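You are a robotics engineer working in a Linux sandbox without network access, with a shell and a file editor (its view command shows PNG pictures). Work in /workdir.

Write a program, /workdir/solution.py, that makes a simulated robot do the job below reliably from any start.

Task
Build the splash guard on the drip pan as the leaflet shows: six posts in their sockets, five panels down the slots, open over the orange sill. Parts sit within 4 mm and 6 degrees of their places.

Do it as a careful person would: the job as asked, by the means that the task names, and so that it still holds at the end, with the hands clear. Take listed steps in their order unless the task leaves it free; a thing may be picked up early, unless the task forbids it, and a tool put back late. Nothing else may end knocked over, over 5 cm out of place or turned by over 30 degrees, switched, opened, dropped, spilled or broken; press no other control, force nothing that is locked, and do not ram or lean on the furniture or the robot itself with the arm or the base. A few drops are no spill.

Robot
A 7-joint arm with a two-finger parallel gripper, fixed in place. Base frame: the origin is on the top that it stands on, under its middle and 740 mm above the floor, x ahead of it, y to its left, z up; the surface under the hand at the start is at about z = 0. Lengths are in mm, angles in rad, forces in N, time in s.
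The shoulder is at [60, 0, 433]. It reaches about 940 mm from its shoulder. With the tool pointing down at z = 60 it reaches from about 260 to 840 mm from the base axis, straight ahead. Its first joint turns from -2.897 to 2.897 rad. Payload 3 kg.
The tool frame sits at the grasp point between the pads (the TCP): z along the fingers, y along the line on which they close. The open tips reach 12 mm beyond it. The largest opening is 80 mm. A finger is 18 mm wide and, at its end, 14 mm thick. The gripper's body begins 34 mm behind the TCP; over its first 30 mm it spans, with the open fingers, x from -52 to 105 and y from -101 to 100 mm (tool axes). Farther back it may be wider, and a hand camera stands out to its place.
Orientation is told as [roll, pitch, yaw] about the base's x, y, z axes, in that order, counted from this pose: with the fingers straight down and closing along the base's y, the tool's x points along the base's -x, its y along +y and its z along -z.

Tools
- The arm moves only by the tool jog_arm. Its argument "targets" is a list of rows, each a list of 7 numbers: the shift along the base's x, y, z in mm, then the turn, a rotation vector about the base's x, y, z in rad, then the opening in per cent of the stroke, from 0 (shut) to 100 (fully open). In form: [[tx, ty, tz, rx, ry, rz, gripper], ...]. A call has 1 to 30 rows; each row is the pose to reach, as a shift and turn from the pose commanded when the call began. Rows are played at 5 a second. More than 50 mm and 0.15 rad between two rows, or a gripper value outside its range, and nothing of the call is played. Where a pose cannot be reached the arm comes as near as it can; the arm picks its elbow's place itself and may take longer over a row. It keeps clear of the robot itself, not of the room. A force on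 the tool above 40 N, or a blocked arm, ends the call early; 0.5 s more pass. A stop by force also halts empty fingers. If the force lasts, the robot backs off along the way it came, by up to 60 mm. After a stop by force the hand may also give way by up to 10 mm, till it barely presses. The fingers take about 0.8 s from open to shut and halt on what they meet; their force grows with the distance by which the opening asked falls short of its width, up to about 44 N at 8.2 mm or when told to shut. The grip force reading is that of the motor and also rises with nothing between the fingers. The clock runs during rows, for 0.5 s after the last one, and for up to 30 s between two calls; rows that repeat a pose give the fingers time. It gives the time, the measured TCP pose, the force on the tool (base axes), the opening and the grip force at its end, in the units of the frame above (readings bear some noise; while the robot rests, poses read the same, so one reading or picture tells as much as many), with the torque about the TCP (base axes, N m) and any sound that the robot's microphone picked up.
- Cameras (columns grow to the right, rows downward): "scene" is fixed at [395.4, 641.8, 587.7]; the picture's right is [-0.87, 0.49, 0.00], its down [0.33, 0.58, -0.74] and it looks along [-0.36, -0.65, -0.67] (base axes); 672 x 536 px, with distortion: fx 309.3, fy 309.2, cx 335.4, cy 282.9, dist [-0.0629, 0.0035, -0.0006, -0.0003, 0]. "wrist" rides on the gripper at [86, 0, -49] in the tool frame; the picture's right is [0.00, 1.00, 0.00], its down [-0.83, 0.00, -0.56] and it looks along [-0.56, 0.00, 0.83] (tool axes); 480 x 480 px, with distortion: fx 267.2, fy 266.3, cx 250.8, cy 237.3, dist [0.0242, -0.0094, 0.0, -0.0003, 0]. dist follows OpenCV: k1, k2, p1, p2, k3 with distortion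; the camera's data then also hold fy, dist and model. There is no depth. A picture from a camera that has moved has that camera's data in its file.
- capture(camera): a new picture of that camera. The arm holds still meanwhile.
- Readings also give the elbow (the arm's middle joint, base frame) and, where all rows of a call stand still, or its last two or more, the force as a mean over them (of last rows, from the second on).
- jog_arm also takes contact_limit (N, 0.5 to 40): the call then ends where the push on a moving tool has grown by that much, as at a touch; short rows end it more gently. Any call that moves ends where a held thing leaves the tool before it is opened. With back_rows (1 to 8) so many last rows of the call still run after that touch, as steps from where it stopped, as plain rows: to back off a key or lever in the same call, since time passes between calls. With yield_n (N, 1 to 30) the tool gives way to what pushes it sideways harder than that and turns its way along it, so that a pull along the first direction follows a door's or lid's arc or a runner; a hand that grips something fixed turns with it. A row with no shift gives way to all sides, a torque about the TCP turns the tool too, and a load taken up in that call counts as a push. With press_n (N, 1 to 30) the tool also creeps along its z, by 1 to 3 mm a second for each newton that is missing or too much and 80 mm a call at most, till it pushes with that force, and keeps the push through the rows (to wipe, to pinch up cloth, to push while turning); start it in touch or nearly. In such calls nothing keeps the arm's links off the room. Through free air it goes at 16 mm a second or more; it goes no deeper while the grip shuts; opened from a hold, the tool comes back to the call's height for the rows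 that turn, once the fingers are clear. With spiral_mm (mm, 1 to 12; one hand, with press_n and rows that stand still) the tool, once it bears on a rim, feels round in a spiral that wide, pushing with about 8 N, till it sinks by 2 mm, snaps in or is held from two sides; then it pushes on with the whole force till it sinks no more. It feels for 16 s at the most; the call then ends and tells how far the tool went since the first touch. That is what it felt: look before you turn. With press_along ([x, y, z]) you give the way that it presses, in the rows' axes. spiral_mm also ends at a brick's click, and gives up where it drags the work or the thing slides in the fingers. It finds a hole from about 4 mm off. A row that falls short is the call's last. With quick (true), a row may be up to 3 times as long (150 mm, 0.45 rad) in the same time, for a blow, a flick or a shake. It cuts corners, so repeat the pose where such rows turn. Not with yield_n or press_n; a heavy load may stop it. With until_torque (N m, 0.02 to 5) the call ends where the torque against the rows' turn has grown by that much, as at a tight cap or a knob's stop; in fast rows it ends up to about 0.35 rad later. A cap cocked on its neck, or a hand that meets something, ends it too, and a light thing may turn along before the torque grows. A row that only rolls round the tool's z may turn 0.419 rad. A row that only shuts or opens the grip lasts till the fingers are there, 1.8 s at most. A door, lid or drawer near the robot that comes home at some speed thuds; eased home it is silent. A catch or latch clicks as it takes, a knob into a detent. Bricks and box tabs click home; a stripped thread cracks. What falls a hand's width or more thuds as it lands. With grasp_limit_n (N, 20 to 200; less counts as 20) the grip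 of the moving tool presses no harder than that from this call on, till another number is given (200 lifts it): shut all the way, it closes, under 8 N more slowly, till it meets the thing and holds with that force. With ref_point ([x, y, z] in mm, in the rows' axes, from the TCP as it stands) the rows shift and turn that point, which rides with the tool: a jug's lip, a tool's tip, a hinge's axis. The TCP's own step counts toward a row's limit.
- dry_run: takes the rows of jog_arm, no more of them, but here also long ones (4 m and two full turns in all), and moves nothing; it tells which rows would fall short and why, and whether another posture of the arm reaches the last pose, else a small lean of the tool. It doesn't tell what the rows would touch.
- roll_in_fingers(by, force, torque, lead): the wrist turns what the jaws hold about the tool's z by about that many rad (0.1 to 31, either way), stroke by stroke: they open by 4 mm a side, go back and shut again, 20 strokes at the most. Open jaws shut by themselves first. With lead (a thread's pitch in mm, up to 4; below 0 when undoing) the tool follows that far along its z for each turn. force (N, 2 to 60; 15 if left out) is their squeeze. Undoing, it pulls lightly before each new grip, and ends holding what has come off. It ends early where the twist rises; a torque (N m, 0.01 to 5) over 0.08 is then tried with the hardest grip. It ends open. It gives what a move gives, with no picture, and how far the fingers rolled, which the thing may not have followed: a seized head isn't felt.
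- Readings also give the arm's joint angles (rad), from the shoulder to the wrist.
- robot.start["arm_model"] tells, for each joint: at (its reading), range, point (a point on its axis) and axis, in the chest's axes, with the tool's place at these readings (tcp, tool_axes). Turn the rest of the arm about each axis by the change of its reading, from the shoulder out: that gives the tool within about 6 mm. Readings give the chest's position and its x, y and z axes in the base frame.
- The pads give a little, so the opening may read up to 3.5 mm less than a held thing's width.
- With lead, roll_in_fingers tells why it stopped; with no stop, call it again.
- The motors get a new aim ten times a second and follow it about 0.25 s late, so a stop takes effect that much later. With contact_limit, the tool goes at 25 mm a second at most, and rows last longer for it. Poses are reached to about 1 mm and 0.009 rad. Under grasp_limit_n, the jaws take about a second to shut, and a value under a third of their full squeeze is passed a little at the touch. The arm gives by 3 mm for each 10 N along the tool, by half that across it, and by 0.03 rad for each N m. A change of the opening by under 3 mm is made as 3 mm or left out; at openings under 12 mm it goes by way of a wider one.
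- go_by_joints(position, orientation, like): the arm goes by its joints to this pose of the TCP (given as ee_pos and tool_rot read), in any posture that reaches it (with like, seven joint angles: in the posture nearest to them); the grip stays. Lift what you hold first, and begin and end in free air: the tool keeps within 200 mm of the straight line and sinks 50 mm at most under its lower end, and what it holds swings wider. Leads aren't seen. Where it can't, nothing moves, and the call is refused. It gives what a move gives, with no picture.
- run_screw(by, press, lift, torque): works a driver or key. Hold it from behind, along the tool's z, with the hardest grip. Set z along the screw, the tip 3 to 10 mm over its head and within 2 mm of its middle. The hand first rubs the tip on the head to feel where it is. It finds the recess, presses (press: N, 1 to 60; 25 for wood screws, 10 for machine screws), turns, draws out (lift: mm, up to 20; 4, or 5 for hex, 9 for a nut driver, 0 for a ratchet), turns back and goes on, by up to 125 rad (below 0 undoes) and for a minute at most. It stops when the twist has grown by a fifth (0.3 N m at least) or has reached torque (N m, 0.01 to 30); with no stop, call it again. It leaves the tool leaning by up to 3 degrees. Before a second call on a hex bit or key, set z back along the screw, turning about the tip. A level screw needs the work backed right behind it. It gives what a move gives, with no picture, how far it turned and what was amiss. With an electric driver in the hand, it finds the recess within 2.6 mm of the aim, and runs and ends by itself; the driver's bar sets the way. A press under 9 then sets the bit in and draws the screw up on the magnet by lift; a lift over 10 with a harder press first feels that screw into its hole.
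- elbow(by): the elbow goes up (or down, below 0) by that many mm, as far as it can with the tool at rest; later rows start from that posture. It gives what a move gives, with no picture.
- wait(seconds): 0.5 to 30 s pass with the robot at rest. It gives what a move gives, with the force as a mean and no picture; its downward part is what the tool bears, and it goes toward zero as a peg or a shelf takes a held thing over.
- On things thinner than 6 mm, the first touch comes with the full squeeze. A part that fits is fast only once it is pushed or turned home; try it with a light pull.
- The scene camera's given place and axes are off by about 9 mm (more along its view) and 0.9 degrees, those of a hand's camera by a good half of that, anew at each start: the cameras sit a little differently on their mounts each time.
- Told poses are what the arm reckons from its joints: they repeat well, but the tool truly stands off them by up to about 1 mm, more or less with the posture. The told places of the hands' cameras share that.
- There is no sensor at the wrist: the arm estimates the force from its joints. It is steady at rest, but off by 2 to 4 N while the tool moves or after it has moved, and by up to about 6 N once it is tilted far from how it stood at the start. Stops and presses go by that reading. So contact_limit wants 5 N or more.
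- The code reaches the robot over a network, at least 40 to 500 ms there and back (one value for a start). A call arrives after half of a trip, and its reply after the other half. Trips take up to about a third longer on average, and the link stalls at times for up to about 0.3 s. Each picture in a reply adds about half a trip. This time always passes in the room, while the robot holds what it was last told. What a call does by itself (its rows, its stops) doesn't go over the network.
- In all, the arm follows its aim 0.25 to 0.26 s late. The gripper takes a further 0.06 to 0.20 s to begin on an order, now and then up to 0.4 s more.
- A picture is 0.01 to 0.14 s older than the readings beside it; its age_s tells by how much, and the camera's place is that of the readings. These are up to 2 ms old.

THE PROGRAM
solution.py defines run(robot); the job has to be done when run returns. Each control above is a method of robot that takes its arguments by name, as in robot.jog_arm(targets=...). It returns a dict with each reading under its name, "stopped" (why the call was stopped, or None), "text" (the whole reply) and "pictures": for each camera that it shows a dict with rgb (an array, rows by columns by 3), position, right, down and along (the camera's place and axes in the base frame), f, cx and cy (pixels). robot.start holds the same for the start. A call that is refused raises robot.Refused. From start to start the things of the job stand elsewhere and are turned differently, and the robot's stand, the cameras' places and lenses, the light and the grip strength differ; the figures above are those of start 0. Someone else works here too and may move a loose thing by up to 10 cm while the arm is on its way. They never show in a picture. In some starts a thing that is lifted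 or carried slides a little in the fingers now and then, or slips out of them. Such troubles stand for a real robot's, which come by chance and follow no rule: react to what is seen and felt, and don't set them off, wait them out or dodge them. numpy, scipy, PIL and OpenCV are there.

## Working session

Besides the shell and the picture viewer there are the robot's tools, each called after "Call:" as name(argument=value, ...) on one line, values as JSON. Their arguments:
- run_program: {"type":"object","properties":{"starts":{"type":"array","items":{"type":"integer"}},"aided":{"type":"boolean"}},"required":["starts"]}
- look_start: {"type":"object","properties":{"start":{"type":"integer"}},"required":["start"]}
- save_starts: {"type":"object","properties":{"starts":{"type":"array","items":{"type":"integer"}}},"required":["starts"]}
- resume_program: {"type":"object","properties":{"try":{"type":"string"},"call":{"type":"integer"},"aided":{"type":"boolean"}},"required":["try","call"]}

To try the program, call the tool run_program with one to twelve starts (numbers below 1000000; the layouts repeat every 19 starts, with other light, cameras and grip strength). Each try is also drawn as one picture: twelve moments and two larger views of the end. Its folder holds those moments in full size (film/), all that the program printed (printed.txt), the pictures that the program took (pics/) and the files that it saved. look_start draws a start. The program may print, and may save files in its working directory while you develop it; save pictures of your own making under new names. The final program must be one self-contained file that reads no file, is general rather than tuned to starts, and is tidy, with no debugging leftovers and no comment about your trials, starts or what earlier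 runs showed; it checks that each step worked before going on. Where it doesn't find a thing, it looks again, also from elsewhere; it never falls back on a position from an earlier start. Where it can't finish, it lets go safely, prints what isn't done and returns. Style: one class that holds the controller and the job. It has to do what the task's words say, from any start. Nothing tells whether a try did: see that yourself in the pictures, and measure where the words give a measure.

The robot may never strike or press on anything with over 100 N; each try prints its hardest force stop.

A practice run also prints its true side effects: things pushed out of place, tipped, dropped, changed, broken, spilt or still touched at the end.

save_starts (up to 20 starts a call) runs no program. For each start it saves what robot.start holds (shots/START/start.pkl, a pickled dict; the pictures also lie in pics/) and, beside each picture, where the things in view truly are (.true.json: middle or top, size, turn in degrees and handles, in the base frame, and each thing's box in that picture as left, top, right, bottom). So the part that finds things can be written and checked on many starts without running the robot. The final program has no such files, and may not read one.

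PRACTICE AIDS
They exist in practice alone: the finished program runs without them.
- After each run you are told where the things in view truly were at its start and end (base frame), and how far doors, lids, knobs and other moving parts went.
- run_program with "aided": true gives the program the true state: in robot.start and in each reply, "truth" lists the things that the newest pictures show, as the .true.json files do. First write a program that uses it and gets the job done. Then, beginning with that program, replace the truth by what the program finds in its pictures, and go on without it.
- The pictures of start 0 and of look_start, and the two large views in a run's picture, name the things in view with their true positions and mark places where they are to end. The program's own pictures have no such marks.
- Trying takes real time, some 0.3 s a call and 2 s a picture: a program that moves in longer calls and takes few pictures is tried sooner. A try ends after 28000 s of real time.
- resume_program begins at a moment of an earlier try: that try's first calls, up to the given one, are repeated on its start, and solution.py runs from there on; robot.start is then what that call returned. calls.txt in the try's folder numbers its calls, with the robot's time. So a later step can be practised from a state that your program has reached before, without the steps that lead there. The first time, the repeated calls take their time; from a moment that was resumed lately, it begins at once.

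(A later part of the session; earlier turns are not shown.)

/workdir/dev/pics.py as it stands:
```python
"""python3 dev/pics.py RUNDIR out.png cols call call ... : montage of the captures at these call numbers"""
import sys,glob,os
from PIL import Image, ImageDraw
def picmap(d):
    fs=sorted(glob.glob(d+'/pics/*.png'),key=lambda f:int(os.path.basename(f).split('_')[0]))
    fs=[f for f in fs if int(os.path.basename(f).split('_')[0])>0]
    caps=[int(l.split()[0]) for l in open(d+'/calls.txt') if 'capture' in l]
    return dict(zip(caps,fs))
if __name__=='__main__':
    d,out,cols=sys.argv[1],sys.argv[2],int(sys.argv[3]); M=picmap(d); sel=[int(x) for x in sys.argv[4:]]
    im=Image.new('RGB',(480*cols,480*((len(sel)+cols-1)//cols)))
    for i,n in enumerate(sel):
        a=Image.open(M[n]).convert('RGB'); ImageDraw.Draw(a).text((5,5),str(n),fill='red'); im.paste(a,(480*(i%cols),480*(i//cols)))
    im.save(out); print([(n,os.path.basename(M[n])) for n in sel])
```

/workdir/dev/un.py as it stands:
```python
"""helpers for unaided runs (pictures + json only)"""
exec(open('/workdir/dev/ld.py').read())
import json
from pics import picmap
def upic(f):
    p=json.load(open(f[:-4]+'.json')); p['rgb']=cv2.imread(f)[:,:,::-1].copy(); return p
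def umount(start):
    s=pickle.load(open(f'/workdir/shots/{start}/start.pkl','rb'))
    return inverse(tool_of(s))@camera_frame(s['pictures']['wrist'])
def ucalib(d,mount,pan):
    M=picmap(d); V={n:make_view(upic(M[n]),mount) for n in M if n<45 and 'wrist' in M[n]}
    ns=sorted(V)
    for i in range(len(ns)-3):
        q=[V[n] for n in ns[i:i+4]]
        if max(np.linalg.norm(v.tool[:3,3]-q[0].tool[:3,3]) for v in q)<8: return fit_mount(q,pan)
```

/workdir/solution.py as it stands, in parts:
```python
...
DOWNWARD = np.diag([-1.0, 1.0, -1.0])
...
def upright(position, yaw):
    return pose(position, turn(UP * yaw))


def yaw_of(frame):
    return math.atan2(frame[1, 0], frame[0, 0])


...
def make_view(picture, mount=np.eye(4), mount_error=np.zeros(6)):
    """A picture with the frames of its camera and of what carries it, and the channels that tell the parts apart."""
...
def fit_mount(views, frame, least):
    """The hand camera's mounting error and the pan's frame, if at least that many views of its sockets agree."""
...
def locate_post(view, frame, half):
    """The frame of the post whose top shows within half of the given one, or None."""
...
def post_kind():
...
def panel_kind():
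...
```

```bash
cd /workdir && cat dev/t_1043.py; cat dev/ld.py; ls runs/087_start1054 | head; cat runs/087_start1054/pics/203_wrist.json; grep -n "def make_view" -A25 src/20_vision.py; grep -n "def look" -A10 src/30_motion.py
```

```text
exec(open('/workdir/dev/un.py').read())
import time
d='/workdir/runs/082_start1043'; mount=umount(1043); M=picmap(d)
V={n:make_view(upic(M[n]),mount) for n in M if n<45 and 'wrist' in M[n]}; ns=sorted(V)
i=[i for i in range(len(ns)-3) if max(np.linalg.norm(V[n].tool[:3,3]-V[ns[i]].tool[:3,3]) for n in ns[i:i+4])<8][0]
pan0=search_pan(V[ns[i]],np.array([480,173,32.]),300,8,4)
hv=[n for n in ns[i+4:] if np.linalg.norm(V[n].tool[:2,3]-pan0[:2,3])<170][:1]
err,pan=fit_mount([V[n] for n in ns[i:i+4]+hv],pan0,4); print(err,pan[:3,3],np.degrees(yaw_of(pan)))
kind=panel_kind()
taken=np.array([(pan@s@kind.lying)[:3,3] for s in kind.seats])
def is_free(frames):
    places=frames[:,:3,3]; lowest = places[:, 2] - np.abs(frames[:, 2, :3]) @ kind.extent - kind.thickness / 2
    return (np.linalg.norm((places[:, None] - taken) * (1, 1, 0.4), axis=2).min(1) > 26) & (lowest > -6)& (np.linalg.norm(places[:,:2]-(60,0),axis=1)>150)
mk=lambda q:[make_view(upic(M[n]),mount,err) for n in q]
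if __name__=='__main__':
    c=mk([243])[0]; c=c.frame[:3,3]-130*c.tool[:3,0]; print(c)
    for q in ([239,243,245],[247,251,253],[235,239,251],[245,247,251]):
        for seed in range(2):
            t=time.time(); f,m=search_fallen(mk(q),kind,c,220,is_free,np.random.default_rng(seed)); print(q,f[:3,3],f[:3,0],f[:3,2],round(m,2),round(time.time()-t,1))
import pickle,sys,glob
sys.path.insert(0,'/workdir/dev')
from mont import mont
exec(''.join(open(f).read() for f in sorted(glob.glob('/workdir/src/[12]*.py'))))
np.set_printoptions(suppress=True,precision=2,linewidth=200)
def tool_of(r): return pose(r["ee_pos"], Rotation.from_euler("xyz", r["tool_rot"]).as_matrix() @ DOWNWARD)
def rundir(run,start=None): return glob.glob(f'/workdir/runs/{int(run):03d}_start{"*" if start is None else start}')[0]
def load(run,start=None):
    L=pickle.load(open(rundir(run,start)+'/log.pkl','rb'))
    for _,_,r in L:
        for p in (r.get('pictures') or {}).values():
            if p['rgb'].ndim<3: p['rgb']=cv2.imdecode(p['rgb'],1)
    return L
def mount_of(run,start=None):
    l=[l for l in open(rundir(run,start)+'/printed.txt') if l.startswith('mount')][0]
    return np.array(eval(l[l.index('['):l.index(']')+1]))
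def shots(L):
    out={}; last=L[0][2]
    for n,(name,kw,r) in enumerate(L):
        if 'ee_pos' in r: last=r
        if name=='capture': out[n]=(r['pictures'][kw['camera']],tool_of(last),last['gripper_width'],r.get('truth'))
    return out
def bgr(pic,g=1.3): return np.clip(pic['rgb'][:,:,::-1].astype(float)*g,0,255).astype(np.uint8).copy()

def mnt(L): return inverse(tool_of(L[0][2]))@camera_frame(L[0][2]['pictures']['wrist'])
def calib(run,start):
    """mount error and pan by the present fit_mount, on the run's first four wrist views after the start"""
    L=load(run,start); S=shots(L); l=[l for l in open(rundir(run,start)+'/printed.txt') if l.startswith('mount')][0]
    w=l[l.index(']')+1:].replace('[','').replace(']','').split(); pan=upright([float(x) for x in w[:3]],np.radians(float(w[3])))
    n0=[n for n in S if n+6 in S and n+2 in S and n+4 in S and abs(L[n-1][2]['joint angles'][0]-L[n+5][2]['joint angles'][0])<0.3][0]
    return fit_mount([make_view(S[n][0],mnt(L)) for n in range(n0,n0+7,2)],pan)
calls.txt
film
film.png
pics
printed.txt
solution.py
{"position": [313.0, -264.7, 256.2], "right": [-0.7472, 0.6646, 0.0006], "down": [0.5502, 0.618, 0.5616], "along": [0.3729, 0.42, -0.8274], "f": 267.2, "cx": 250.8, "cy": 237.3, "fy": 266.3, "dist": [0.0242, -0.0094, 0.0, -0.0003, 0], "model": "radial", "age_s": 0.088}8:def make_view(picture, mount=np.eye(4), mount_error=np.zeros(6)):
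9-    """A picture with the frames of its camera and of what carries it, and the channels that tell the parts apart."""
10-    rgb, told = picture["rgb"].astype(np.float32), camera_frame(picture)
11-    fx, fy = picture["f"], picture.get("fy", picture["f"])
12-    matrix = np.array([[fx, 0, picture["cx"]], [0, fy, picture["cy"]], [0, 0, 1]])
13-    red, green, blue = np.moveaxis(rgb, 2, 0)
14-    is_blue = ((blue > 1.25 * red + 4) & (blue > 1.15 * green + 2)).astype(np.float32)
15-    return Record(told=told, frame=nudged(told, mount_error), tool=told @ inverse(mount), matrix=matrix,
16-                  distortion=np.array(picture.get("dist", np.zeros(5)), float), rgb=rgb, gray=rgb.mean(2),
17-                  blue=blue - 0.75 * red, white=np.log(0.7 * blue + 0.3 * green + 10),
18-                  pale=np.log(blue + 10) - 0.55 * np.log(red + 10) - 0.5 * is_blue, is_blue=is_blue,
19-                  is_orange=((red > 1.55 * green + 6) & (red > 2.2 * blue) & (red > 60)).astype(np.float32))
20-
21-
22-def project(view, points):
23-    local = (np.asarray(points, float) - view.frame[:3, 3]) @ view.frame[:3, :3]
24-    depth = np.maximum(local[..., 2], 1e-3)
25-    x, y = local[..., 0] / depth, local[..., 1] / depth
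26-    r2 = np.minimum(x * x + y * y, 3.0)
27-    k1, k2, p1, p2, k3 = view.distortion
28-    radial = 1 + r2 * (k1 + r2 * (k2 + r2 * k3))
29-    u = x * radial + 2 * p1 * x * y + p2 * (r2 + 2 * x * x)
30-    v = y * radial + p1 * (r2 + 2 * y * y) + 2 * p2 * x * y
31-    return np.stack([view.matrix[0, 0] * u + view.matrix[0, 2], view.matrix[1, 1] * v + view.matrix[1, 2]], -1)
32-
33-
357:    def look(self):
358-        view = make_view(self.robot.capture(camera="wrist")["pictures"]["wrist"], self.mount, self.mount_error)
359-        self.tool = view.tool
360-        return view
361-
362:    def look_at_scene(self):
363-        return make_view(self.robot.capture(camera="scene")["pictures"]["scene"])
364-
365:    def look_from(self, eye, yaws, tilt=0.0):
366-        """A picture with the hand camera at eye(yaw), for whichever of the yaws suits the arm best."""
367-        tools = [hand_pose((0, 0, 0), yaw, tilt) for yaw in yaws]
368-        tools = [shifted(tool, eye(yaw) - tool[:3, :3] @ CAMERA_AT) for tool, yaw in zip(tools, yaws)]
369-        self.travel_to_best([[tool] for tool in tools], 0.0 if self.board is None else self.crowding(tools))
370-        return self.look()
371-
372-    def views_of(self, point, height, lead, yaws=ALL_ROUND):
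373-        """Up to three pictures of the point from that much higher and that much short of it, from different sides."""
374-        for _ in range(3):
375-            try:
```

```bash
cd /workdir && cat src/*.py > solution.py && cat > dev/t_1054.py <<'E'
exec(open('/workdir/dev/un.py').read())
d='/workdir/runs/087_start1054'; mount=umount(1054); M=picmap(d)
V={n:make_view(upic(M[n]),mount) for n in M if n<25 and 'wrist' in M[n]}; ns=sorted(V); print(ns)
i=[i for i in range(len(ns)-3) if max(np.linalg.norm(V[n].tool[:3,3]-V[ns[i]].tool[:3,3]) for n in ns[i:i+4])<8][0]
pan0=upright((484,162,32),np.radians(146))
err,pan=fit_mount([V[n] for n in ns[i:i+6]],pan0,5); print(err.round(4).tolist(),pan[:3,3],np.degrees(yaw_of(pan)))
kind=panel_kind(); pk=post_kind()
mk=lambda n:make_view(upic(M[n]),mount,err)
if __name__=='__main__':
  for n in sorted(M):
    if n>135 and 'wrist' in M[n]:
        v=mk(n); t=v.tool
        s=''
        if np.linalg.norm(t[:2,3]-(485,162))<190 and t[2,3]<260:
            for k in range(6):
                f=locate_post(v,upright((485,162,32),np.radians(147))@pk.seats[k],8)
                if f is not None: s+=f' {k}:{f[:2,3].round(1)} {np.degrees(yaw_of(f)):.0f}'
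        print(n,t[:3,3].round(1),np.degrees(Rotation.from_matrix(t[:3,:3]@DOWNWARD.T).as_euler('xyz')).round(1),s)
E
python3 dev/t_1054.py
```

```text
[1, 4, 7, 9, 11, 13, 15, 17, 19, 21]
[2.2073, 2.3704, 5.0038, -0.0022, 0.002, -0.0045] [484.13 161.7   32.  ] 146.20811992484653
138 [ 381.3 -194.8  206.9] [-0.1 -0.1 45.1] 
145 [528.5 161.1 322.9] [   0.1    0.  -179.9] 
148 [ 329.9 -143.   268.3] [ -0.1   0.2 135. ] 
152 [ 385.3 -189.2  206.6] [ 0.  0. 45.] 
159 [529.3 162.  322.5] [   0.1   -0.1 -179.9] 
162 [ 329.8 -142.8  268.6] [ -0.2   0.1 135.1] 
166 [ 369.8 -201.1  206.9] [ 0.1  0.2 49.4] 
171 [ 370.3 -200.8  207.3] [ 0.   0.1 48.5] 
175 [555.5  21.8 210.9] [-0.2 -1.  26.5]  2:[475.4  26.7] -94 3:[596.9  86.5] -34 4:[605.5 221.1] 26
180 [536.8  57.2 210.7] [-0.1 -1.8 26.8]  2:[475.5  26.5] -94 4:[605.3 220.5] 25
191 [484.4 116.7 323.1] [-0.2  0.  89.8] 
193 [ 329.6 -142.7  268.8] [  0.1  -0.  134.9] 
198 [ 366.3 -205.   206.8] [-0.2 -0.1 49.1] 
203 [ 366.4 -204.9  206.5] [-0.1 -0.1 48.6] 
207 [554.   20.8 209.6] [-0.   1.  26.4]  2:[475.4  26.6] -94 3:[596.6  86.6] -34 4:[605.4 220.9] 25
211 [537.5  57.9 209.6] [-0.1  0.1 26.8]  2:[475.6  26.6] -94 4:[605.7 221.1] 25
222 [528.4 161.1 322.8] [   0.1    0.  -179.6] 
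225 [ 330.6 -142.6  268.9] [ -0.3   0.1 134.7] 
229 [ 376.1 -193.7  206.5] [-0.1  0.1 49.7] 
234 [ 376.6 -193.8  206.8] [ 0.   0.2 48.7] 
238 [557.9  23.5 209.3] [-0.  -1.2 26.7]  2:[475.5  26.7] -94 3:[596.6  86.7] -34 4:[605.2 221. ] 25
240 [553.6  21.2 210.6] [-0.   2.6 26.6]  2:[475.4  26.6] -94 3:[596.6  86.5] -34 4:[605.2 220.7] 26
245 [537.3  57.6 210. ] [-0.2  3.1 26.8]  2:[475.7  26.2] -94 4:[605.6 220.2] 25
257 [484.2 116.9 323.1] [-0.  -0.1 89.9] 
259 [ 329.7 -142.1  268.7] [ -0.3  -0.  134.9] 
264 [ 372.  -198.3  206.9] [ 0.   0.1 49.3] 
269 [ 371.8 -198.3  206.6] [-0.  -0.  48.8] 
273 [555.6  22.1 210. ] [-0.3 -0.6 26.6]  2:[475.2  26.6] -94 3:[596.3  86.3] -34 4:[605.1 220.7] 25
277 [535.5  57.2 210.5] [-0.3  0.1 27.1]  2:[475.2  26.5] -94 4:[605.2 220.5] 25
289 [484.3 117.2 323. ] [-0.1 -0.1 89.9] 
291 [ 329.7 -142.8  268.9] [ -0.3  -0.  135.1] 
296 [ 367.1 -203.5  207.1] [ 0.1 -0.  49.3] 
301 [ 367.2 -203.7  206.3] [ 0.1 -0.  48.3] 
305 [556.   22.3 209.1] [ 0.1  1.4 26.5]  2:[475.3  26.6] -94 3:[596.5  86.5] -34 4:[605.2 220.6] 25
309 [537.   60.3 209.1] [-0.1  0.3 26.6]  2:[475.3  26.6] -94 4:[605.3 220.7] 25
320 [528.1 161.4 323.3] [  -0.1    0.  -179.9] 
323 [ 330.  -142.2  268.9] [ -0.3  -0.1 134.8] 
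327 [ 373.2 -195.7  206.5] [ 0.1  0.1 49.2] 
332 [ 373.7 -196.   206.4] [-0.3 -0.  48.2] 
336 [556.7  23.3 209.2] [ 0.1 -1.3 26.2]  2:[475.2  27. ] -94 3:[596.2  86.8] -34 4:[605.2 221.3] 25
341 [537.1  55.7 210.2] [ 0.1  1.6 26.2]  2:[475.2  26.7] -94 3:[596.3  86.2] -32 4:[605.1 220.6] 25
352 [528.4 161.4 322.7] [   0.1    0.1 -179.9] 
355 [ 330.1 -142.5  268.5] [ -0.3   0.1 134.7] 
359 [ 370.3 -199.5  206.5] [-0.   0.1 49.4] 
364 [ 370.9 -199.6  206.6] [-0.   0.1 48.4] 
368 [556.9  23.3 208.8] [-0.3  1.1 26.4]  2:[475.1  26.7] -94 3:[596.1  86.5] -34 4:[604.9 220.6] 25
372 [541.6  59.9 209.3] [-0.3  1.7 26.8]  2:[475.4  26.6] -94 3:[596.4  86. ] -34 4:[605.4 220.6] 25
383 [528.  161.6 322.2] [   0.     0.  -179.8] 
386 [ 329.7 -142.5  268.5] [ -0.3   0.1 134.9] 
390 [ 368.  -201.9  206.9] [-0.1 -0.3 49.5] 
395 [ 368.  -202.4  207. ] [ 0.  -0.1 48.7] 
399 [556.   22.9 208.2] [-0.2  0.  26.6]  2:[475.2  26.7] -94 3:[596.1  86.5] -33 4:[604.9 220.6] 25
404 [533.8  56.  208.7] [ 0.1 -0.6 26.8]  2:[476.4  26.4] -93 3:[596.8  86.4] -34 4:[605.7 221.3] 25
415 [528.4 161.8 322.4] [   0.3    0.1 -179.7] 
418 [ 329.8 -142.3  269.2] [ -0.1   0.1 134.9] 
422 [ 374.2 -193.7  206.8] [ 0.   0.2 49.4] 
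427 [ 374.9 -194.7  206.9] [-0.3  0.1 48.4] 
431 [559.3  24.7 209.2] [-0.2 -0.4 26.6]  2:[476.4  26.4] -94 3:[596.8  86.6] -33 4:[605.5 221. ] 25
435 [537.1  57.6 209.7] [-0.1  0.8 26.5]  2:[476.4  26.6] -94 3:[597.3  86.7] -32 4:[605.6 221.1] 25
445 [528.9 160.9 322.6] [ -0.1   0.2 179.9] 
448 [ 330.5 -142.9  269.2] [  0.1   0.1 134.8] 
452 [ 382.5 -183.3  206.6] [-0. -0. 50.] 
457 [ 383.4 -183.7  207.1] [-0.  0. 49.] 
461 [555.4  22.3 209.9] [-0.3 -0.1 26.4]  2:[476.3  26.5] -94 3:[597.3  86.7] -34 4:[605.4 221. ] 26
466 [536.6  56.4 209.8] [ 0.2  0.8 26.4]  2:[476.6  26.5] -94 3:[597.7  86.6] -31 4:[605.8 221. ] 25
```

```bash
cd /workdir && cat src/44_recovery.py
```

```text
    # ------------------------------------------------------------ recovering a part that has fallen

    def find_fallen(self, kind):
        """The lying frame of a part that is neither in the stock nor in a seat."""
        taken = np.array([(frame @ kind.lying)[:3, 3] for frame in self.standing_parts(kind)] + [-1000 * UP])

        def is_free(frames):
            places = frames[:, :3, 3]
            local = apply(inverse(self.board), places)
            lowest = places[:, 2] - np.abs(frames[:, 2, :3]) @ kind.extent - kind.thickness / 2
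            return ((np.linalg.norm((places[:, None] - taken) * (1, 1, 0.4), axis=2).min(1) > 26) & (lowest > -6)
                    & (box_distance(local, LEAFLET_STEPS[:1] + [(0, 20, 0), (0, 0, 200)]) > 0)
                    & (np.linalg.norm((places - self.chain.points[0])[:, :2], axis=1) > 150))

        best, best_mark, store = None, 0.5, apply(self.board, np.mean(kind.store, 0))
        around = [apply(self.board, (x, y, 0)) for y in (-150, 120) for x in (-480, -180, 180, 480)]
        askew = askew_frames(kind, self.board @ pose(RACK_AT), 20000 * (kind is self.panels), self.random)
        for place in [store if self.lost_at is None else self.lost_at, store, self.pan[:3, 3]] + around:
            yaws = ALL_ROUND + self.random.random() * ALL_ROUND[1]
            views = list(self.views_of(np.r_[place[:2], 20], 300, 130, yaws))
            if len(views) < 2:
                continue
            lying, mark = search_fallen(views, kind, place, 220, askew, is_free, self.random)
            for turned in (0.0, np.pi / 12):
                if mark > 0.4:
                    close = [*self.views_of(lying[:3, 3], 210, 110, yaws + turned), *views][:3]
                    lying, mark = search_fallen(close, kind, lying[:3, 3], 70, [lying], is_free, self.random)
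                    if mark > best_mark:
                        best, best_mark = lying, mark
                    if best_mark > 0.65:
                        return best
        if best is None:
            raise Setback(f"a {kind.name} is not to be found")
        return best

    def room_round(self, points):
        """How far the points keep from everything tall, as seen from above."""
        return np.linalg.norm((points[:, None] - self.obstacles())[..., :2], axis=2).min()

    def spare_spots(self):
        """Ways to lay a post on the board beside the holder, with level and free ground round it."""
        spots = [self.board @ upright((x, y, BOARD_Z), yaw) for x, y in SPARE_SPOTS for yaw in ALL_ROUND]
        areas = [plan_grid(spot, 60, 25, 10).reshape(-1, 3) for spot in spots]
        return [spot @ pose(POST_RADIUS * UP) @ inverse(POST_LYING) for spot, area in zip(spots, areas)
                if (self.ground_under(area) == BOARD_Z).all() and self.room_round(area) > 25]

    def stand_up(self, lying):
        """Returns a lying post to the holder. If it lies aslant or ill for that, it is first laid beside the holder."""
        kind, opening = self.posts, 36.0
        ground = self.ground_under(apply(lying, [(-30, 0, 0), (45, 0, 0)]))
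        is_flat = ground[0] == ground[1] and -9 < lying[2, 3] - POST_RADIUS - ground[0] < 5
        if is_flat:
            lying = upright(np.r_[lying[:2, 3], ground[0] + POST_RADIUS], yaw_of(lying))
        part = lying @ inverse(POST_LYING)
        leans = [*product([0], (-0.31, 0, 0.35, 0.66)), *product([np.pi], (-0.31, -0.14, 0, 0.35, 0.55))]
        styles = list(product((37, 20, 0, -20), leans))
        grasps = [POST_LYING @ hand_pose((offset, 0, 3 + 5 * abs(tilt)), yaw, tilt) for offset, (yaw, tilt) in styles]
        paths = [self.lift_path(kind, part, grasp) for grasp in grasps]
        costs = self.crowding([path[0] for path in paths], opening=opening)
        costs += [abs(offset - 20) / 40 for offset, _ in styles]
        costs[[self.ground_room(path[0], finger_ends(opening)) < 0 for path in paths]] = np.inf
        standing = [self.board @ upright(HOLDER_AT + (*hole, HOLDER_TOP_Z), yaw)
                    for hole in HOLDER_GRID for yaw in ALL_ROUND]
        onward = np.full(len(grasps), np.inf)
        for k in np.flatnonzero(np.isfinite(self.path_costs(paths, costs))):
            if is_flat and grasps[k][2, 2] < 0.01 and np.isfinite(onward).sum() < 3:
                ends = [self.lift_path(kind, frame, grasps[k]) for frame in standing]
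                onward[k] = self.path_costs(ends, self.crowding([end[0] for end in ends])).min()
        self.misses.append(lying[:3, 3])
        choice = self.travel_to_best(paths, costs + np.minimum(onward, 100))
        self.opening = opening
        self.glide(paths[choice][1])
        self.lower(paths[choice][0][2, 3])
        self.grip(kind, part)
        self.glide(paths[choice][1], paths[choice][-1])
        self.set_down(standing if np.isfinite(onward[choice]) else self.spare_spots())
        kind.stock = None

    def resting(self, lying, load=(0, 0, 0)):
        """The frame in which the ground bears a panel that lies at this place and is pressed down at that point."""
        heights = self.ground_under(apply(lying, PANEL_FACE)) + PANEL_THICK / 2
        slope_x, slope_y, height = linprog(load + UP, -PANEL_FACE - UP, -heights, bounds=(None, None)).x
        slant = turn(np.arctan([slope_y, -slope_x, 0]))
        return upright(np.r_[lying[:2, 3], height], yaw_of(lying)) @ pose(rotation=slant)

    def settled(self, lying):
        """The frame in which a panel was seen, corrected by how the ground there can bear it."""
        rests = [self.resting(shifted(lying, shift)) for shift in [0 * UP, *5 * heading(np.arange(8) * np.pi / 4)]]
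        best = min(rests, key=lambda rest: np.dot(gap(rest, lying), (1, 80)))
        return shifted(best, (lying - best)[:3, 3] * (1, 1, 0)) if np.dot(gap(best, lying), (1, 80)) < 14 else lying

    def pinch_plans(self, lying):
        """Ways to pinch a lying panel: for each its poses, as a function of roll, push and depth, a path and a cost.

        It costs more if the panel lies aslant, and more again if it may rock or tip as it is pushed.
        """
        def tipping(frame, load):
            return np.linalg.norm(self.resting(frame, load)[:3, 2] - lying[:3, 2])

        part, plans = lying @ inverse(PANEL_LYING), []
        rocking = max(tipping(lying, 0.45 * load) for load in PRESS_POINTS[1:])
        for half in HALVES:
            edge = lying @ half @ pose((0, -PANEL_HEIGHT / 2, PANEL_THICK / 2))
            unrest = 60 * np.linalg.norm(lying[:2, 2]) + 40 * rocking + 15 * self.misses_at(lying)
            unrest += 100 * max(tipping(shifted(lying, push * edge[:3, 1]), half[:3, 1] * reach)
                                for push, reach in ((8, 38), (22, 0)))
            for yaw, tilt in product((0, np.pi), (0, 0.2, -0.2)):
                hand = hand_pose((0, STROKE / 2, FINGER_END * math.cos(tilt) - 9 * abs(tilt)), yaw, tilt)

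                def poses(roll, push, depth, edge=edge, hand=hand):
                    return shifted(edge @ pose(-depth * UP, turn([roll, 0, 0])) @ hand, push * edge[:3, 1] * (1, 1, 0))

                start, end = poses(PINCH_ROLL, -6, 1), poses(0, 16, 3)
                room, spare = (min(self.ground_room(tool, finger_ends(STROKE, margin)) for tool in (start, end))
                               for margin in (0, 5))
                cost = self.crowding([start, end], opening=STROKE).max()
                cost += 10 * abs(tilt) + 1.5 * np.clip(7 - spare, 0, 10)
                path = self.lift_path(self.panels, part, inverse(part) @ start)
                plans.append((poses, [end] + path, cost + unrest if room > -2 else np.inf))
        ways, paths, costs = zip(*plans)
        return ways, paths, np.array(costs)

    def slides_freely(self, lying, load, end):
        """Whether a lying panel, pressed down at that point, gets to the end without running into anything."""
        distance, angle = gap(*(upright(frame[:3, 3], yaw_of(frame)) for frame in (lying, end)))
        room = min(self.room_round(apply(lying, PANEL_FACE)) - 2, 6)
        frames = [between(lying, end, share) for share in np.linspace(0, 1, 2 + int((distance + 70 * angle) / 8))]
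        for here, there in zip(frames, frames[1:]):
            resting = self.resting(here, load)
            before = apply(resting, 1.06 * PANEL_FACE)
            after = apply(there @ inverse(here), before)
            is_blocked = (self.ground_under(after) > np.maximum(before[:, 2] + 4, self.ground_under(before))).any()
            turns_aslant = angle > 0.1 and resting[2, 2] < 0.999
            if is_blocked or turns_aslant or self.room_round(apply(there, PANEL_FACE)) < room:
                return False
        return True

    def drag_plans(self, lying, load, end):
        """Paths on which the fingertips slide a lying panel, their costs, and the opening: wide if it is to turn."""
        spin = np.angle(np.exp(1j * (yaw_of(end) - yaw_of(lying))))
        opening, yaws = (60.0, (3, 9)) if abs(spin) > 0.1 else (0.0, range(12))
        first, last = (apply(self.resting(frame, load), load) + UP * (FINGER_END + 2) for frame in (lying, end))
        part, paths, costs = lying @ inverse(PANEL_LYING), [], []
        for tilt, yaw in product((0.0, 0.35, 0.7), yaw_of(lying) + np.array(yaws) * np.pi / 6):
            start, stop = hand_pose(first, yaw, tilt), hand_pose(last, yaw + spin, tilt)
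            trail = [between(stop, start, share) for share in (0.0, 0.33, 0.67)]
            paths.append(trail + self.lift_path(self.panels, part, inverse(part) @ start))
            costs.append(self.crowding(trail + [start], opening=opening).max() + 6 * tilt)
        return paths, costs, opening

    def rack_rests(self):
        """Frames in which a panel lies squarely across both rails, with room for the fingers between them."""
        return [self.board @ pose(RACK_AT + (0, y, GROUND[-1, 1, 2] + PANEL_THICK / 2)) @ half @ inverse(PANEL_LYING)
                for y in (-40, -10, 20, 50) for half in HALVES]

    def slide_ends(self, lying):
        """Where a lying panel might be slid: a spread of places round it, the rack, and the roomiest in the pan."""
        shifts = (10 + 190 * self.random.random((400, 1)) ** 2) * heading(self.random.uniform(0, 2 * np.pi, 400))
        spins = self.random.uniform(-1.6, 1.6, 400) * (self.random.random(400) < 0.6) * (lying[2, 2] > 0.999)
        ends = [upright(lying[:3, 3] + shift, yaw_of(lying) + spin) for shift, spin in zip(shifts, spins)]
        ends += [rest @ PANEL_LYING for rest in self.rack_rests()]
        ends += [self.pan @ upright(13 * way * heading(yaw + np.pi / 2), yaw)
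                 for yaw in ALL_ROUND[::2] for way in (-1, 1)]
        return [self.resting(end) for end in ends if end[:3, 0] @ lying[:3, 0] > -0.03]

    def drag_point(self, lying, loads, end):
        """The first of these points of a lying panel by which it can be slid to the end, or None."""
        return next((load for load in loads if self.slides_freely(lying, load, end)
                     and self.path_costs(*self.drag_plans(lying, load, end)[:2]).min() < 60), None)

    def better_place(self, lying):
        """Where to press on a lying panel and where to slide it for an easier pinch; None if it lies best as it is.

        If no single slide allows a pinch, the panel goes towards the pan's middle, where there is room to turn it.
        """
        best, least = None, self.path_costs(*self.pinch_plans(lying)[1:]).min()
        if least < 10:
            return None
        loads = [load for load in PRESS_POINTS if self.path_costs(*self.drag_plans(lying, load, lying)[:2]).min() < 60]
        ends = self.slide_ends(lying)
        plans = [self.pinch_plans(end)[1:] for end in ends]
        efforts = [5 + np.dot(gap(lying, end), (1 / 30, 1)) for end in ends]
        guesses = [effort + 3 + costs.min() + max(340 - self.reach_to(end), 0) / 5
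                   for effort, (_, costs), end in zip(efforts, plans, ends)]
        for k in np.argsort(guesses):
            load = self.drag_point(lying, loads, ends[k]) if guesses[k] < least else None
            cost = np.inf if load is None else efforts[k] + self.path_costs(*plans[k]).min()
            if cost < least:
                best, least = (load, ends[k]), cost
        if np.isfinite(least):
            return best
        for share in (1.0, 0.5, 0.25):
            end = self.resting(between(lying, upright(self.pan[:3, 3], yaw_of(lying)), share))
            load = self.drag_point(lying, loads, end)
            if load is not None:
                return load, end
        return None

    def drag(self, lying, load, end):
        """Slides a lying panel along under the fingertips."""
        paths, costs, opening = self.drag_plans(lying, load, end)
        stop, _, _, start, above, *_, top = paths[self.travel_to_best(paths, costs)]
        self.opening = opening
        self.glide(above)
        self.lower(start[2, 3] - 12, 6)
        self.bear_down(shifted(stop, UP * (self.aim - stop)[2, 3]), contact_limit=22)
        self.lost_at = end[:3, 3]
        self.glide(shifted(self.aim, 30 * UP), shifted(self.aim, (top - start)[:3, 3]))

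    def pinch(self, lying):
        """Takes a lying panel by its long edges: one finger pushes it on till the other drops past its far edge."""
        ways, paths, costs = self.pinch_plans(lying)
        choice = self.travel_to_best(paths, costs)
        poses = ways[choice]
        self.misses.append(lying[:3, 3])
        self.open_wide()
        self.glide(shifted(poses(PINCH_ROLL, -6, 0), 14 * UP))
        self.jog(poses(PINCH_ROLL, -6, 5), step=2, contact_limit=6)
        depth = (poses(PINCH_ROLL, -6, 0) - self.tool)[:3, 3] @ lying[:3, 2]
        if depth < -2:
            raise Setback("the finger does not get beside the panel")
        levelling = [poses(PINCH_ROLL * (1 - share), 10 + 5 * share, depth + 1.7 * share)
                     for share in np.linspace(0, 1, 8)]
        self.jog(poses(PINCH_ROLL, -6, depth), *levelling, step=3)
        self.jog(poses(0, 16, depth + 6), step=1)
        before, depth = depth, (poses(0, 16, 0) - self.tool)[:3, 3] @ lying[:3, 2]
        if depth < before + 0.5:
            raise Setback("the other finger does not get beside the panel")
        self.jog(poses(0, 16, depth + 1))
        self.grip(self.pinched, lying @ inverse(PANEL_LYING), poses(0, 0, max(depth, PANEL_THICK)))
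        self.glide(shifted(self.aim, 30 * UP), paths[choice][-1])
        if depth < 7:
            self.deepen()
        self.sight_held(self.look())

    def deepen(self):
        """Rests a panel that is pinched by the very fingertips on the rails, and slides the fingers farther past it."""
        shifts = self.rest_at(self.rack_rests())
        part = self.tool @ self.held.frame
        self.set_opening(STROKE)
        self.jog(shifted(self.aim, -8 * UP), step=1, contact_limit=25)
        self.grip(self.pinched, part)
        self.glide(*(shifted(self.aim, shift) for shift in shifts))

    def level_cost(self, number):
        """What it costs to bring a pinched panel into that seat, with the hand lying level beside the guard."""
        kind, held = self.pinched, inverse(PANEL_LYING @ hand_pose((0, 0, FINGER_TIP), 0.0))
        plans = [self.seat_path(kind, self.seat(kind, number) @ turned, held) for turned in kind.turns]
        return self.path_costs(*zip(*plans)).min() + max(350 - self.reach_to(self.seat(kind, number)), 0) / 20

    def reseat(self, lying):
        """Brings a lying panel into the empty seat that suits a level hand best, sighted past the panel's end."""
        kind = self.pinched
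        cost, number = min((self.level_cost(number), number) for number in self.empty_seats(kind))
        if not np.isfinite(cost):
            raise OutOfReach("no empty seat leaves room for a level hand")
        self.pinch(lying)
        for view in islice(self.views_of_seat(self.seat(kind, number), 260, 35), 1):
            self.track_pan(view, self.seat(kind, number))
        self.install(number)

    def prop_of(self, part):
        """The frame of the panel in the rack against which this one leans, or None."""
        local = inverse(self.board) @ part
        is_leaning = part[2, 2] < 0.9 and abs(local[0, 0]) > 0.94 and abs(local[0, 3] - RACK_AT[0]) < 45
        is_propped = is_leaning and len(self.empty_seats(self.panels)) > 1
        return self.board @ pose((RACK_AT[0], local[1, 3], RACK_TOP_Z)) if is_propped else None

    def shove(self, part, prop):
        """Pushes a leaning panel along till a corner of its prop stands free, and tells where it is then."""
        offset, side = (inverse(prop) @ part)[0, 3], -np.sign(prop[:3, 1] @ part[:3, 2])
        paths, ends = [], []
        for way, quarter in product((1, -1), range(4)):
            reach, aside = (PANEL_LENGTH / 2 + 14, 22) if quarter % 2 else (PANEL_LENGTH / 2 + 9, 34)
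            first, last = way * offset + 10, min(way * offset, -SHOVE)
            start, stop = (prop @ hand_pose((way * (reach + x), side * aside, -24), quarter * np.pi / 2)
                           for x in (first, last))
            paths.append([stop] + self.lift_path(self.panels, prop, inverse(prop) @ start))
            ends.append(shifted(part, prop[:3, 0] * (way * last - offset)))
        choice = self.travel_to_best(paths, [self.crowding(path[:2], opening=0).max() for path in paths])
        stop, start, above, *_, top = paths[choice]
        self.opening = 0
        self.glide(shifted(above, 15 * UP))
        self.glide(start, stop, step=4, contact_limit=8)
        self.glide(start, above, top)
        return ends[choice]

    def take_leaning(self, lying, seat):
        """Takes a panel that stands on an edge or, if another one props it up, that one."""
        kind = self.panels
        part = max((lying @ half @ inverse(PANEL_LYING) for half in HALVES), key=lambda frame: frame[2, 3])
        prop = self.prop_of(part)
        kind.stock = [part @ pose(-4 * UP)] if prop is None else [prop, self.shove(part, prop)]
        self.fetch(kind, kind.stock[0], seat, look_again=False)
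        kind.stock = None

    def recover(self, kind, seat):
        """Finds a part that has fallen and takes the next step towards a seat."""
        kind.stock = []
        lying = self.find_fallen(kind)
        self.lost_at = lying[:3, 3]
        if kind is self.posts:
            self.stand_up(lying)
        elif lying[2, 2] < 0.8:
            self.take_leaning(lying, seat)
        else:
            lying = self.settled(lying)
            slide = self.better_place(lying)
            self.drag(lying, *slide) if slide else self.reseat(lying)
```

```bash
cd /workdir && cat src/22_panel.py src/24_fallen.py; sed -n 1,60p src/10_head.py
```

```text
# ---------------------------------------------------------------- panels
# A panel's frame lies in the middle of its top edge, x along it, z up.

HALVES = [upright((0, 0, 0), k * np.pi) for k in range(2)]
EDGE_HALF = PANEL_LENGTH / 2 - PANEL_CHAMFER
PANEL_TOP = np.concatenate([segment((-EDGE_HALF + 2, side * PANEL_THICK / 2, 0),
                                    (EDGE_HALF - 2, side * PANEL_THICK / 2, 0), (0, side, 0), 24) for side in (-1, 1)])


def spot_panel_tops(view, frame, half_x, half_y, most):
    """Frames and marks of the bright top edges that lie about along the frame's x, best first."""
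    step = 0.75
    offsets = plan_grid(pose(), PANEL_LENGTH / 2 + 6, 6, step)
    template = (np.clip((PANEL_THICK / 2 - np.abs(offsets[..., 1])) / step + 0.5, 0, 1)
                * np.clip((PANEL_LENGTH / 2 - 1 - np.abs(offsets[..., 0])) / step + 0.5, 0, 1))
    rows, columns = np.array(template.shape) // 2
    found = []
    for yaw in np.radians(np.arange(-4.5, 4.6, 1.5)):
        turned = frame @ upright((0, 0, 0), yaw)
        grid = plan_grid(turned, half_x + columns * step, half_y + rows * step, step)
        flat, covered = rectify(view, view.white, grid)
        ridge = cv2.morphologyEx(flat, cv2.MORPH_TOPHAT, np.ones((11, 1)))
        score = (match(np.minimum(ridge, 0.2), template, 0.015) * covered)[rows:-rows, columns:-columns]
        grid, best = grid[rows:-rows, columns:-columns], score.argmax(1)
        for row, _ in peaks(score.max(1, keepdims=True), 15 / step, 0.35, most + 2):
            found.append((pose(grid[row, best[row]], turned[:3, :3]), score[row, best[row]]))
    tops = []
    for top, mark in sorted(found, key=lambda item: -item[1]):
        if all(abs((top[:3, 3] - other[:3, 3]) @ frame[:3, 1]) > 15 for other, _ in tops):
            tops.append((top, mark))
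    return tops[:most]


def fit_panel_top(view, frame):
    """The top edge's exact line at the given height, and the share of its outline that shows."""
    frame, borne = fit_edges(view, view.white, PANEL_TOP, frame, (0.01, 2, 0.01, 1e-4, 1e-4, 0.03), (2.5, 1.5), 0.02)
    return frame, borne.mean()


# ---------------------------------------------------------------- a part that has fallen
# Its lying frame is in its middle: x along it (a post's from foot to top), y across it, z up.
# POST_LYING and PANEL_LYING place that frame in the part's own.
# Its rim is a list of sides; on a round part, a sample's z tells how far a slanting view moves it along x.

POST_HALF = (POST_BODY + POST_FOOT) / 2
POST_LYING = pose(-POST_HALF * UP, turn([0, -np.pi / 2, 0]))
PANEL_LYING = pose(-PANEL_HEIGHT / 2 * UP, turn([np.pi / 2, 0, 0]))
PANEL_FACE = plan_grid(pose(), 60, 40, 10).reshape(-1, 3)
PRESS_POINTS = np.array([(0, 0, 0), (44, 0, 0), (-44, 0, 0), (0, 26, 0), (0, -26, 0)], float)
POST_RIM = [segment((-30, POST_RADIUS, 0), (48, POST_RADIUS, 0), (0, 1, 0), 18),
            segment((-30, -POST_RADIUS, 0), (48, -POST_RADIUS, 0), (0, -1, 0), 18),
            segment((POST_HALF, -5, 11), (POST_HALF, 5, 11), (1, 0, 0), 6),
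            np.concatenate([segment((-50, 7, -4), (-41, 7, -8), (0, 1, 0), 6),
                            segment((-50, -7, -4), (-41, -7, -8), (0, -1, 0), 6),
                            segment((-POST_HALF, -2, -4), (-POST_HALF, 2, -4), (-1, 0, 0), 3)])]
PANEL_RIM = [moved(half, side) for half in HALVES for side in (
    segment((-EDGE_HALF, PANEL_HEIGHT / 2, 0), (EDGE_HALF, PANEL_HEIGHT / 2, 0), (0, 1, 0), 18),
    segment((PANEL_LENGTH / 2, -36, 0), (PANEL_LENGTH / 2, 36, 0), (1, 0, 0), 12))]


def rim_pixels(view, kind, trials, points):
    """For each trial frame: where the view shows these points of a part that lies there."""
    along, across, slant = trials[:, :3, 0], trials[:, :3, 1], 0.0
    if kind.is_round:
        sight = trials[:, :3, 3] - view.frame[:3, 3]
        across = np.cross(along, sight)
        length = np.linalg.norm(across, axis=1, keepdims=True) + 1e-9
        across, slant = across / length, np.abs((along * sight).sum(1, keepdims=True)) / length
    return project(view, trials[:, None, :3, 3] + points @ np.stack([along, across, slant * along], 1))


def rim_colour(view, kind, image, trials, reach):
    """For each trial frame and each side of the rim: how much, up to 1, the part's colour stands out there."""
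    sides = [side[1::3] for side in kind.rim]
    rim = np.concatenate(sides)
    inner, outer = (rim_pixels(view, kind, trials, rim[:, 0] + way * reach * rim[:, 2]) for way in (-1, 1))
    steps = np.tanh((sample(image, inner) - sample(image, outer)) / kind.rim_contrast)
    return edge_means(steps * in_picture(view, outer), sides)


def rim_sharpness(view, kind, image, trials, reach):
    """For each trial frame and each side of the rim: how clearly, up to 1, an edge of any colour runs there.

    A flat part that is seen edge-on would fit any line, so it counts for less.
    """
    sight = trials[:, :3, 3] - view.frame[:3, 3]
    facing = np.abs((sight * trials[:, :3, 2]).sum(1, keepdims=True)) / np.linalg.norm(sight, axis=1, keepdims=True)
    weight = 1.0 if kind.is_round else np.minimum(0.5 + 3 * facing, 1)
    rim = np.concatenate(kind.rim)
    on = rim_pixels(view, kind, trials, rim[:, 0])
    along = rim_pixels(view, kind, trials, rim[:, 0] + rim[:, 1]) - on
    along *= reach / (np.linalg.norm(along, axis=2, keepdims=True) + 1e-9)
    over, beside = (np.linalg.norm(sample(image, on + way) - sample(image, on - way), axis=2)
                    for way in (along[..., ::-1] * (1, -1), along))
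    return weight * edge_means(np.tanh(np.maximum(over - beside, 0) / 0.12) * in_picture(view, on), kind.rim)


def resting_frames(kind, centre, half, count, random):
    """A spread of the ways in which a part may have come to rest: flat, aslant, leaning or on edge."""
    roll, pitch = np.where(random.random((2, count)) < [[0.6], [0.15]], random.uniform(-1.75, 1.75, (2, count)),
                           0.3 * random.normal(size=(2, count)) * random.random((2, count)))
    frames = np.tile(np.eye(4), (count, 1, 1))
    frames[:, :3, :3] = Rotation.from_euler("xyz", np.c_[roll, pitch, random.uniform(-np.pi, np.pi, count)]).as_matrix()
    frames[:, :2, 3] = centre[:2] + random.uniform(-half, half, (count, 2))
    frames[:, 2, 3] = np.abs(frames[:, 2, :3]) @ kind.extent + kind.thickness / 2 + random.triangular(0, 8, 36, count)
    return frames


def askew_frames(kind, rack, count, random):
    """A spread of the ways in which a panel may stick askew in a slot of the rack."""
    frames = np.tile(np.eye(4), (count, 1, 1))
    frames[:, :3, :3] = turn(random.normal(0, (0.05, 0.25, 0.07), (count, 3))) @ PANEL_LYING[:3, :3]
    frames[:, :3, 3] = random.normal(BOARD_Z * UP, (12, 4, 3), (count, 3))
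    frames[:, 1, 3] += RACK_PITCH * random.integers(-2, 3, count)
    frames[:, 2, 3] += np.abs(frames[:, 2, :3]) @ kind.extent
    return rack @ frames


def search_fallen(views, kind, centre, half, hints, is_free, random):
    """The frame of a part that two of the views show near the centre, where is_free allows, and its mark.

    The first rounds go by colour alone. The hints are likely frames; they join once the edges count too.
    """
    images = {rim_colour: [cv2.GaussianBlur(getattr(view, kind.channel), (0, 0), 1.0) for view in views],
              rim_sharpness: [np.log(cv2.GaussianBlur(view.rgb, (0, 0), 0.9) + 15) for view in views]}
    count = 20000

    def outcome(test, trials, reach, strictness=0.25):
        """How the test turns out in the best views; the stricter, the more the worst side counts."""
        batches = [trials[k:k + count] for k in range(0, len(trials), count)]
        sides = np.array([np.vstack([test(view, kind, image, batch, reach) for batch in batches])
                          for view, image in zip(views, images[test])])
        each = np.sort((1 - strictness) * sides.mean(2) + strictness * sides.min(2), 0)
        return 0.5 * each[-2] + 0.5 * np.maximum(each[-3:], 0).mean(0)

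    def marks(trials, reach, strictness=0.25):
        colour = outcome(rim_colour, trials, max(reach, 3.0))
        if reach > 5:
            return colour
        sharpness = outcome(rim_sharpness, trials, max(reach, 1.5), strictness)
        return 0.4 * np.maximum(colour, sharpness - 0.5) + 0.6 * sharpness

    trials = resting_frames(kind, centre, half, 60000 + int(6 * half ** 2), random)
    for reach, keep in ((11.0, 2000), (9.0, 1000), (7.0, 500), (5.0, 200), (3.5, 80), (2.5, 30), (1.5, 15), (1.0, 8)):
        if reach == 5:
            trials = np.concatenate([trials, hints])
        trials = trials[is_free(trials)]
        if not len(trials):
            return None, 0.0
        trials = trials[np.argsort(-marks(trials, reach))[:100 * keep]]
        cells = np.c_[trials[:, :3, 3] / 50, np.abs(trials[:, :3, 0]), np.abs(trials[:, :3, 2]) * (not kind.is_round)]
        kept = trials[np.sort(np.unique(np.round(1.25 * cells), axis=0, return_index=True)[1])[:keep]]
        kept = np.concatenate([kept, kept @ HALVES[1]])
        scatter = reach * random.normal(size=(count, 6)) * random.uniform(0.05, 1, (count, 1))
        trials = kept[random.integers(len(kept), size=count)]
        trials[:, :3, :3] = trials[:, :3, :3] @ turn(scatter[:, 3:] * (0.025, 0.018, 0.015))
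        trials[:, :3, 3] += 0.8 * scatter[:, :3]
        trials = np.concatenate([kept, trials])
    final = marks(kept, 2.5, 1.0)
    best = kept[final.argmax()]
    along, normal = best[:3, 0], UP if kind.is_round else best[:3, 2] * np.sign(best[2, 2])
    across = np.cross(normal, along) / np.linalg.norm(np.cross(normal, along))
    return pose(best[:3, 3], np.c_[along, across, np.cross(along, across)]), final.max()


"""Builds the splash guard: six posts into the pan's sockets, then five panels down their slots."""
import math
from itertools import islice, product
from types import SimpleNamespace as Record

import cv2
import numpy as np
from scipy import ndimage
from scipy.optimize import least_squares, linprog
from scipy.spatial.transform import Rotation

# The kit (mm).
BOARD_Z = 8.0
RIM_Z = 32.0
PAN_FLOOR_Z, PAN_INSIDE, PAN_OUTSIDE = 14.0, 100.0, 134.0
SOCKET_CIRCLE = 135.0
DISC_RADIUS = 13.3
POST_RADIUS = 12.0
POST_BODY = 85.0
POST_FOOT = 17.0
NOTCH_HALF = 3.8
CORE_RADIUS = 2.1
PANEL_LENGTH, PANEL_THICK, PANEL_HEIGHT, PANEL_CHAMFER = 125.0, 3.0, 80.0, 3.05
HOLDER_TOP_Z = 111.0
RACK_TOP_Z, RACK_PITCH = 88.0, 48.0

# The workplace, in the frame of the kit's board: x from the holder to the rack, y to the wall.
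HOLDER_AT = np.array([-305.0, -5.0, 0.0])
HOLDER_GRID = np.array([(x, y) for x in (-65.0, 0.0, 65.0) for y in (-45.0, 45.0)])
PAN_AT = np.array([0.0, -70.0, RIM_Z])
RACK_AT = np.array([300.0, -4.0, 0.0])
FIXTURES = np.array([[(-2000, 12, 648), (2000, 2000, 2000)],       # the shelf
                     [(-2000, 160, 616), (2000, 2000, 2000)],      # its brackets
                     [(-2000, 368, -200), (2000, 2000, 2000)]])    # the wall
BENCH = np.array([[(-2000, -2000, -200), (2000, 2000, 28)]])
LEAFLET_STEPS = np.array([[(-225, foot, 0), (225, 330, top)] for foot, top in ((171, 90), (217, 177), (264, 265))])
GROUND = np.array([[(-440, -160, 0), (440, 160, BOARD_Z)],         # the board
                   [(-400, -80, 0), (-210, 70, 26)],               # the holder
                   [(247, -120, 0), (263, 112, 28)],               # the rails of the rack
                   [(337, -120, 0), (353, 112, 28)]], float)
SPARE_SPOTS = [(-305, -120), (-250, -120), (-250, 112), (-175, 40)]
GUARD_BOX = np.array([(-150, -150, -RIM_Z), (150, 150, POST_BODY)])
LEAFLET = np.array([(x, 171 + 140 * t, 265 * t) for x in np.linspace(-225, 225, 31) for t in np.linspace(0, 1, 21)])

# The hand's body in the tool frame, as boxes (lower and upper corner) and as points on their edges.
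HAND_BOXES = np.array([[(-32, -102, -110), (32, 102, -34)],
                       [(-52, -35, -110), (105, 35, -34)],
                       [(-48, -48, -290), (48, 48, -110)]], float)
HAND_POINTS = np.array([low + (high - low) * np.roll((share, a, b), axis) for low, high in HAND_BOXES
                        for axis in range(3) for a in (0, 1) for b in (0, 1) for share in np.linspace(0, 1, 13)])
CAMERA_AT = np.array([86.0, 0.0, -49.0])
STROKE = 80.0
FINGER_TIP = 10.3
FINGER_END = 12.0
GIVE = 0.3                              # how far the arm yields to a newton
MAST_AT = np.array([-234.0, 165.0])     # the camera mast on the robot's stand, in the base frame

OVERSHOOT = 2.5     # a part is aimed this far below its seat
SEATED = 2.5        # and counts as home if it stands no prouder than this
PATIENCE = 12       # steps in a row that may pass without a further part in place
```

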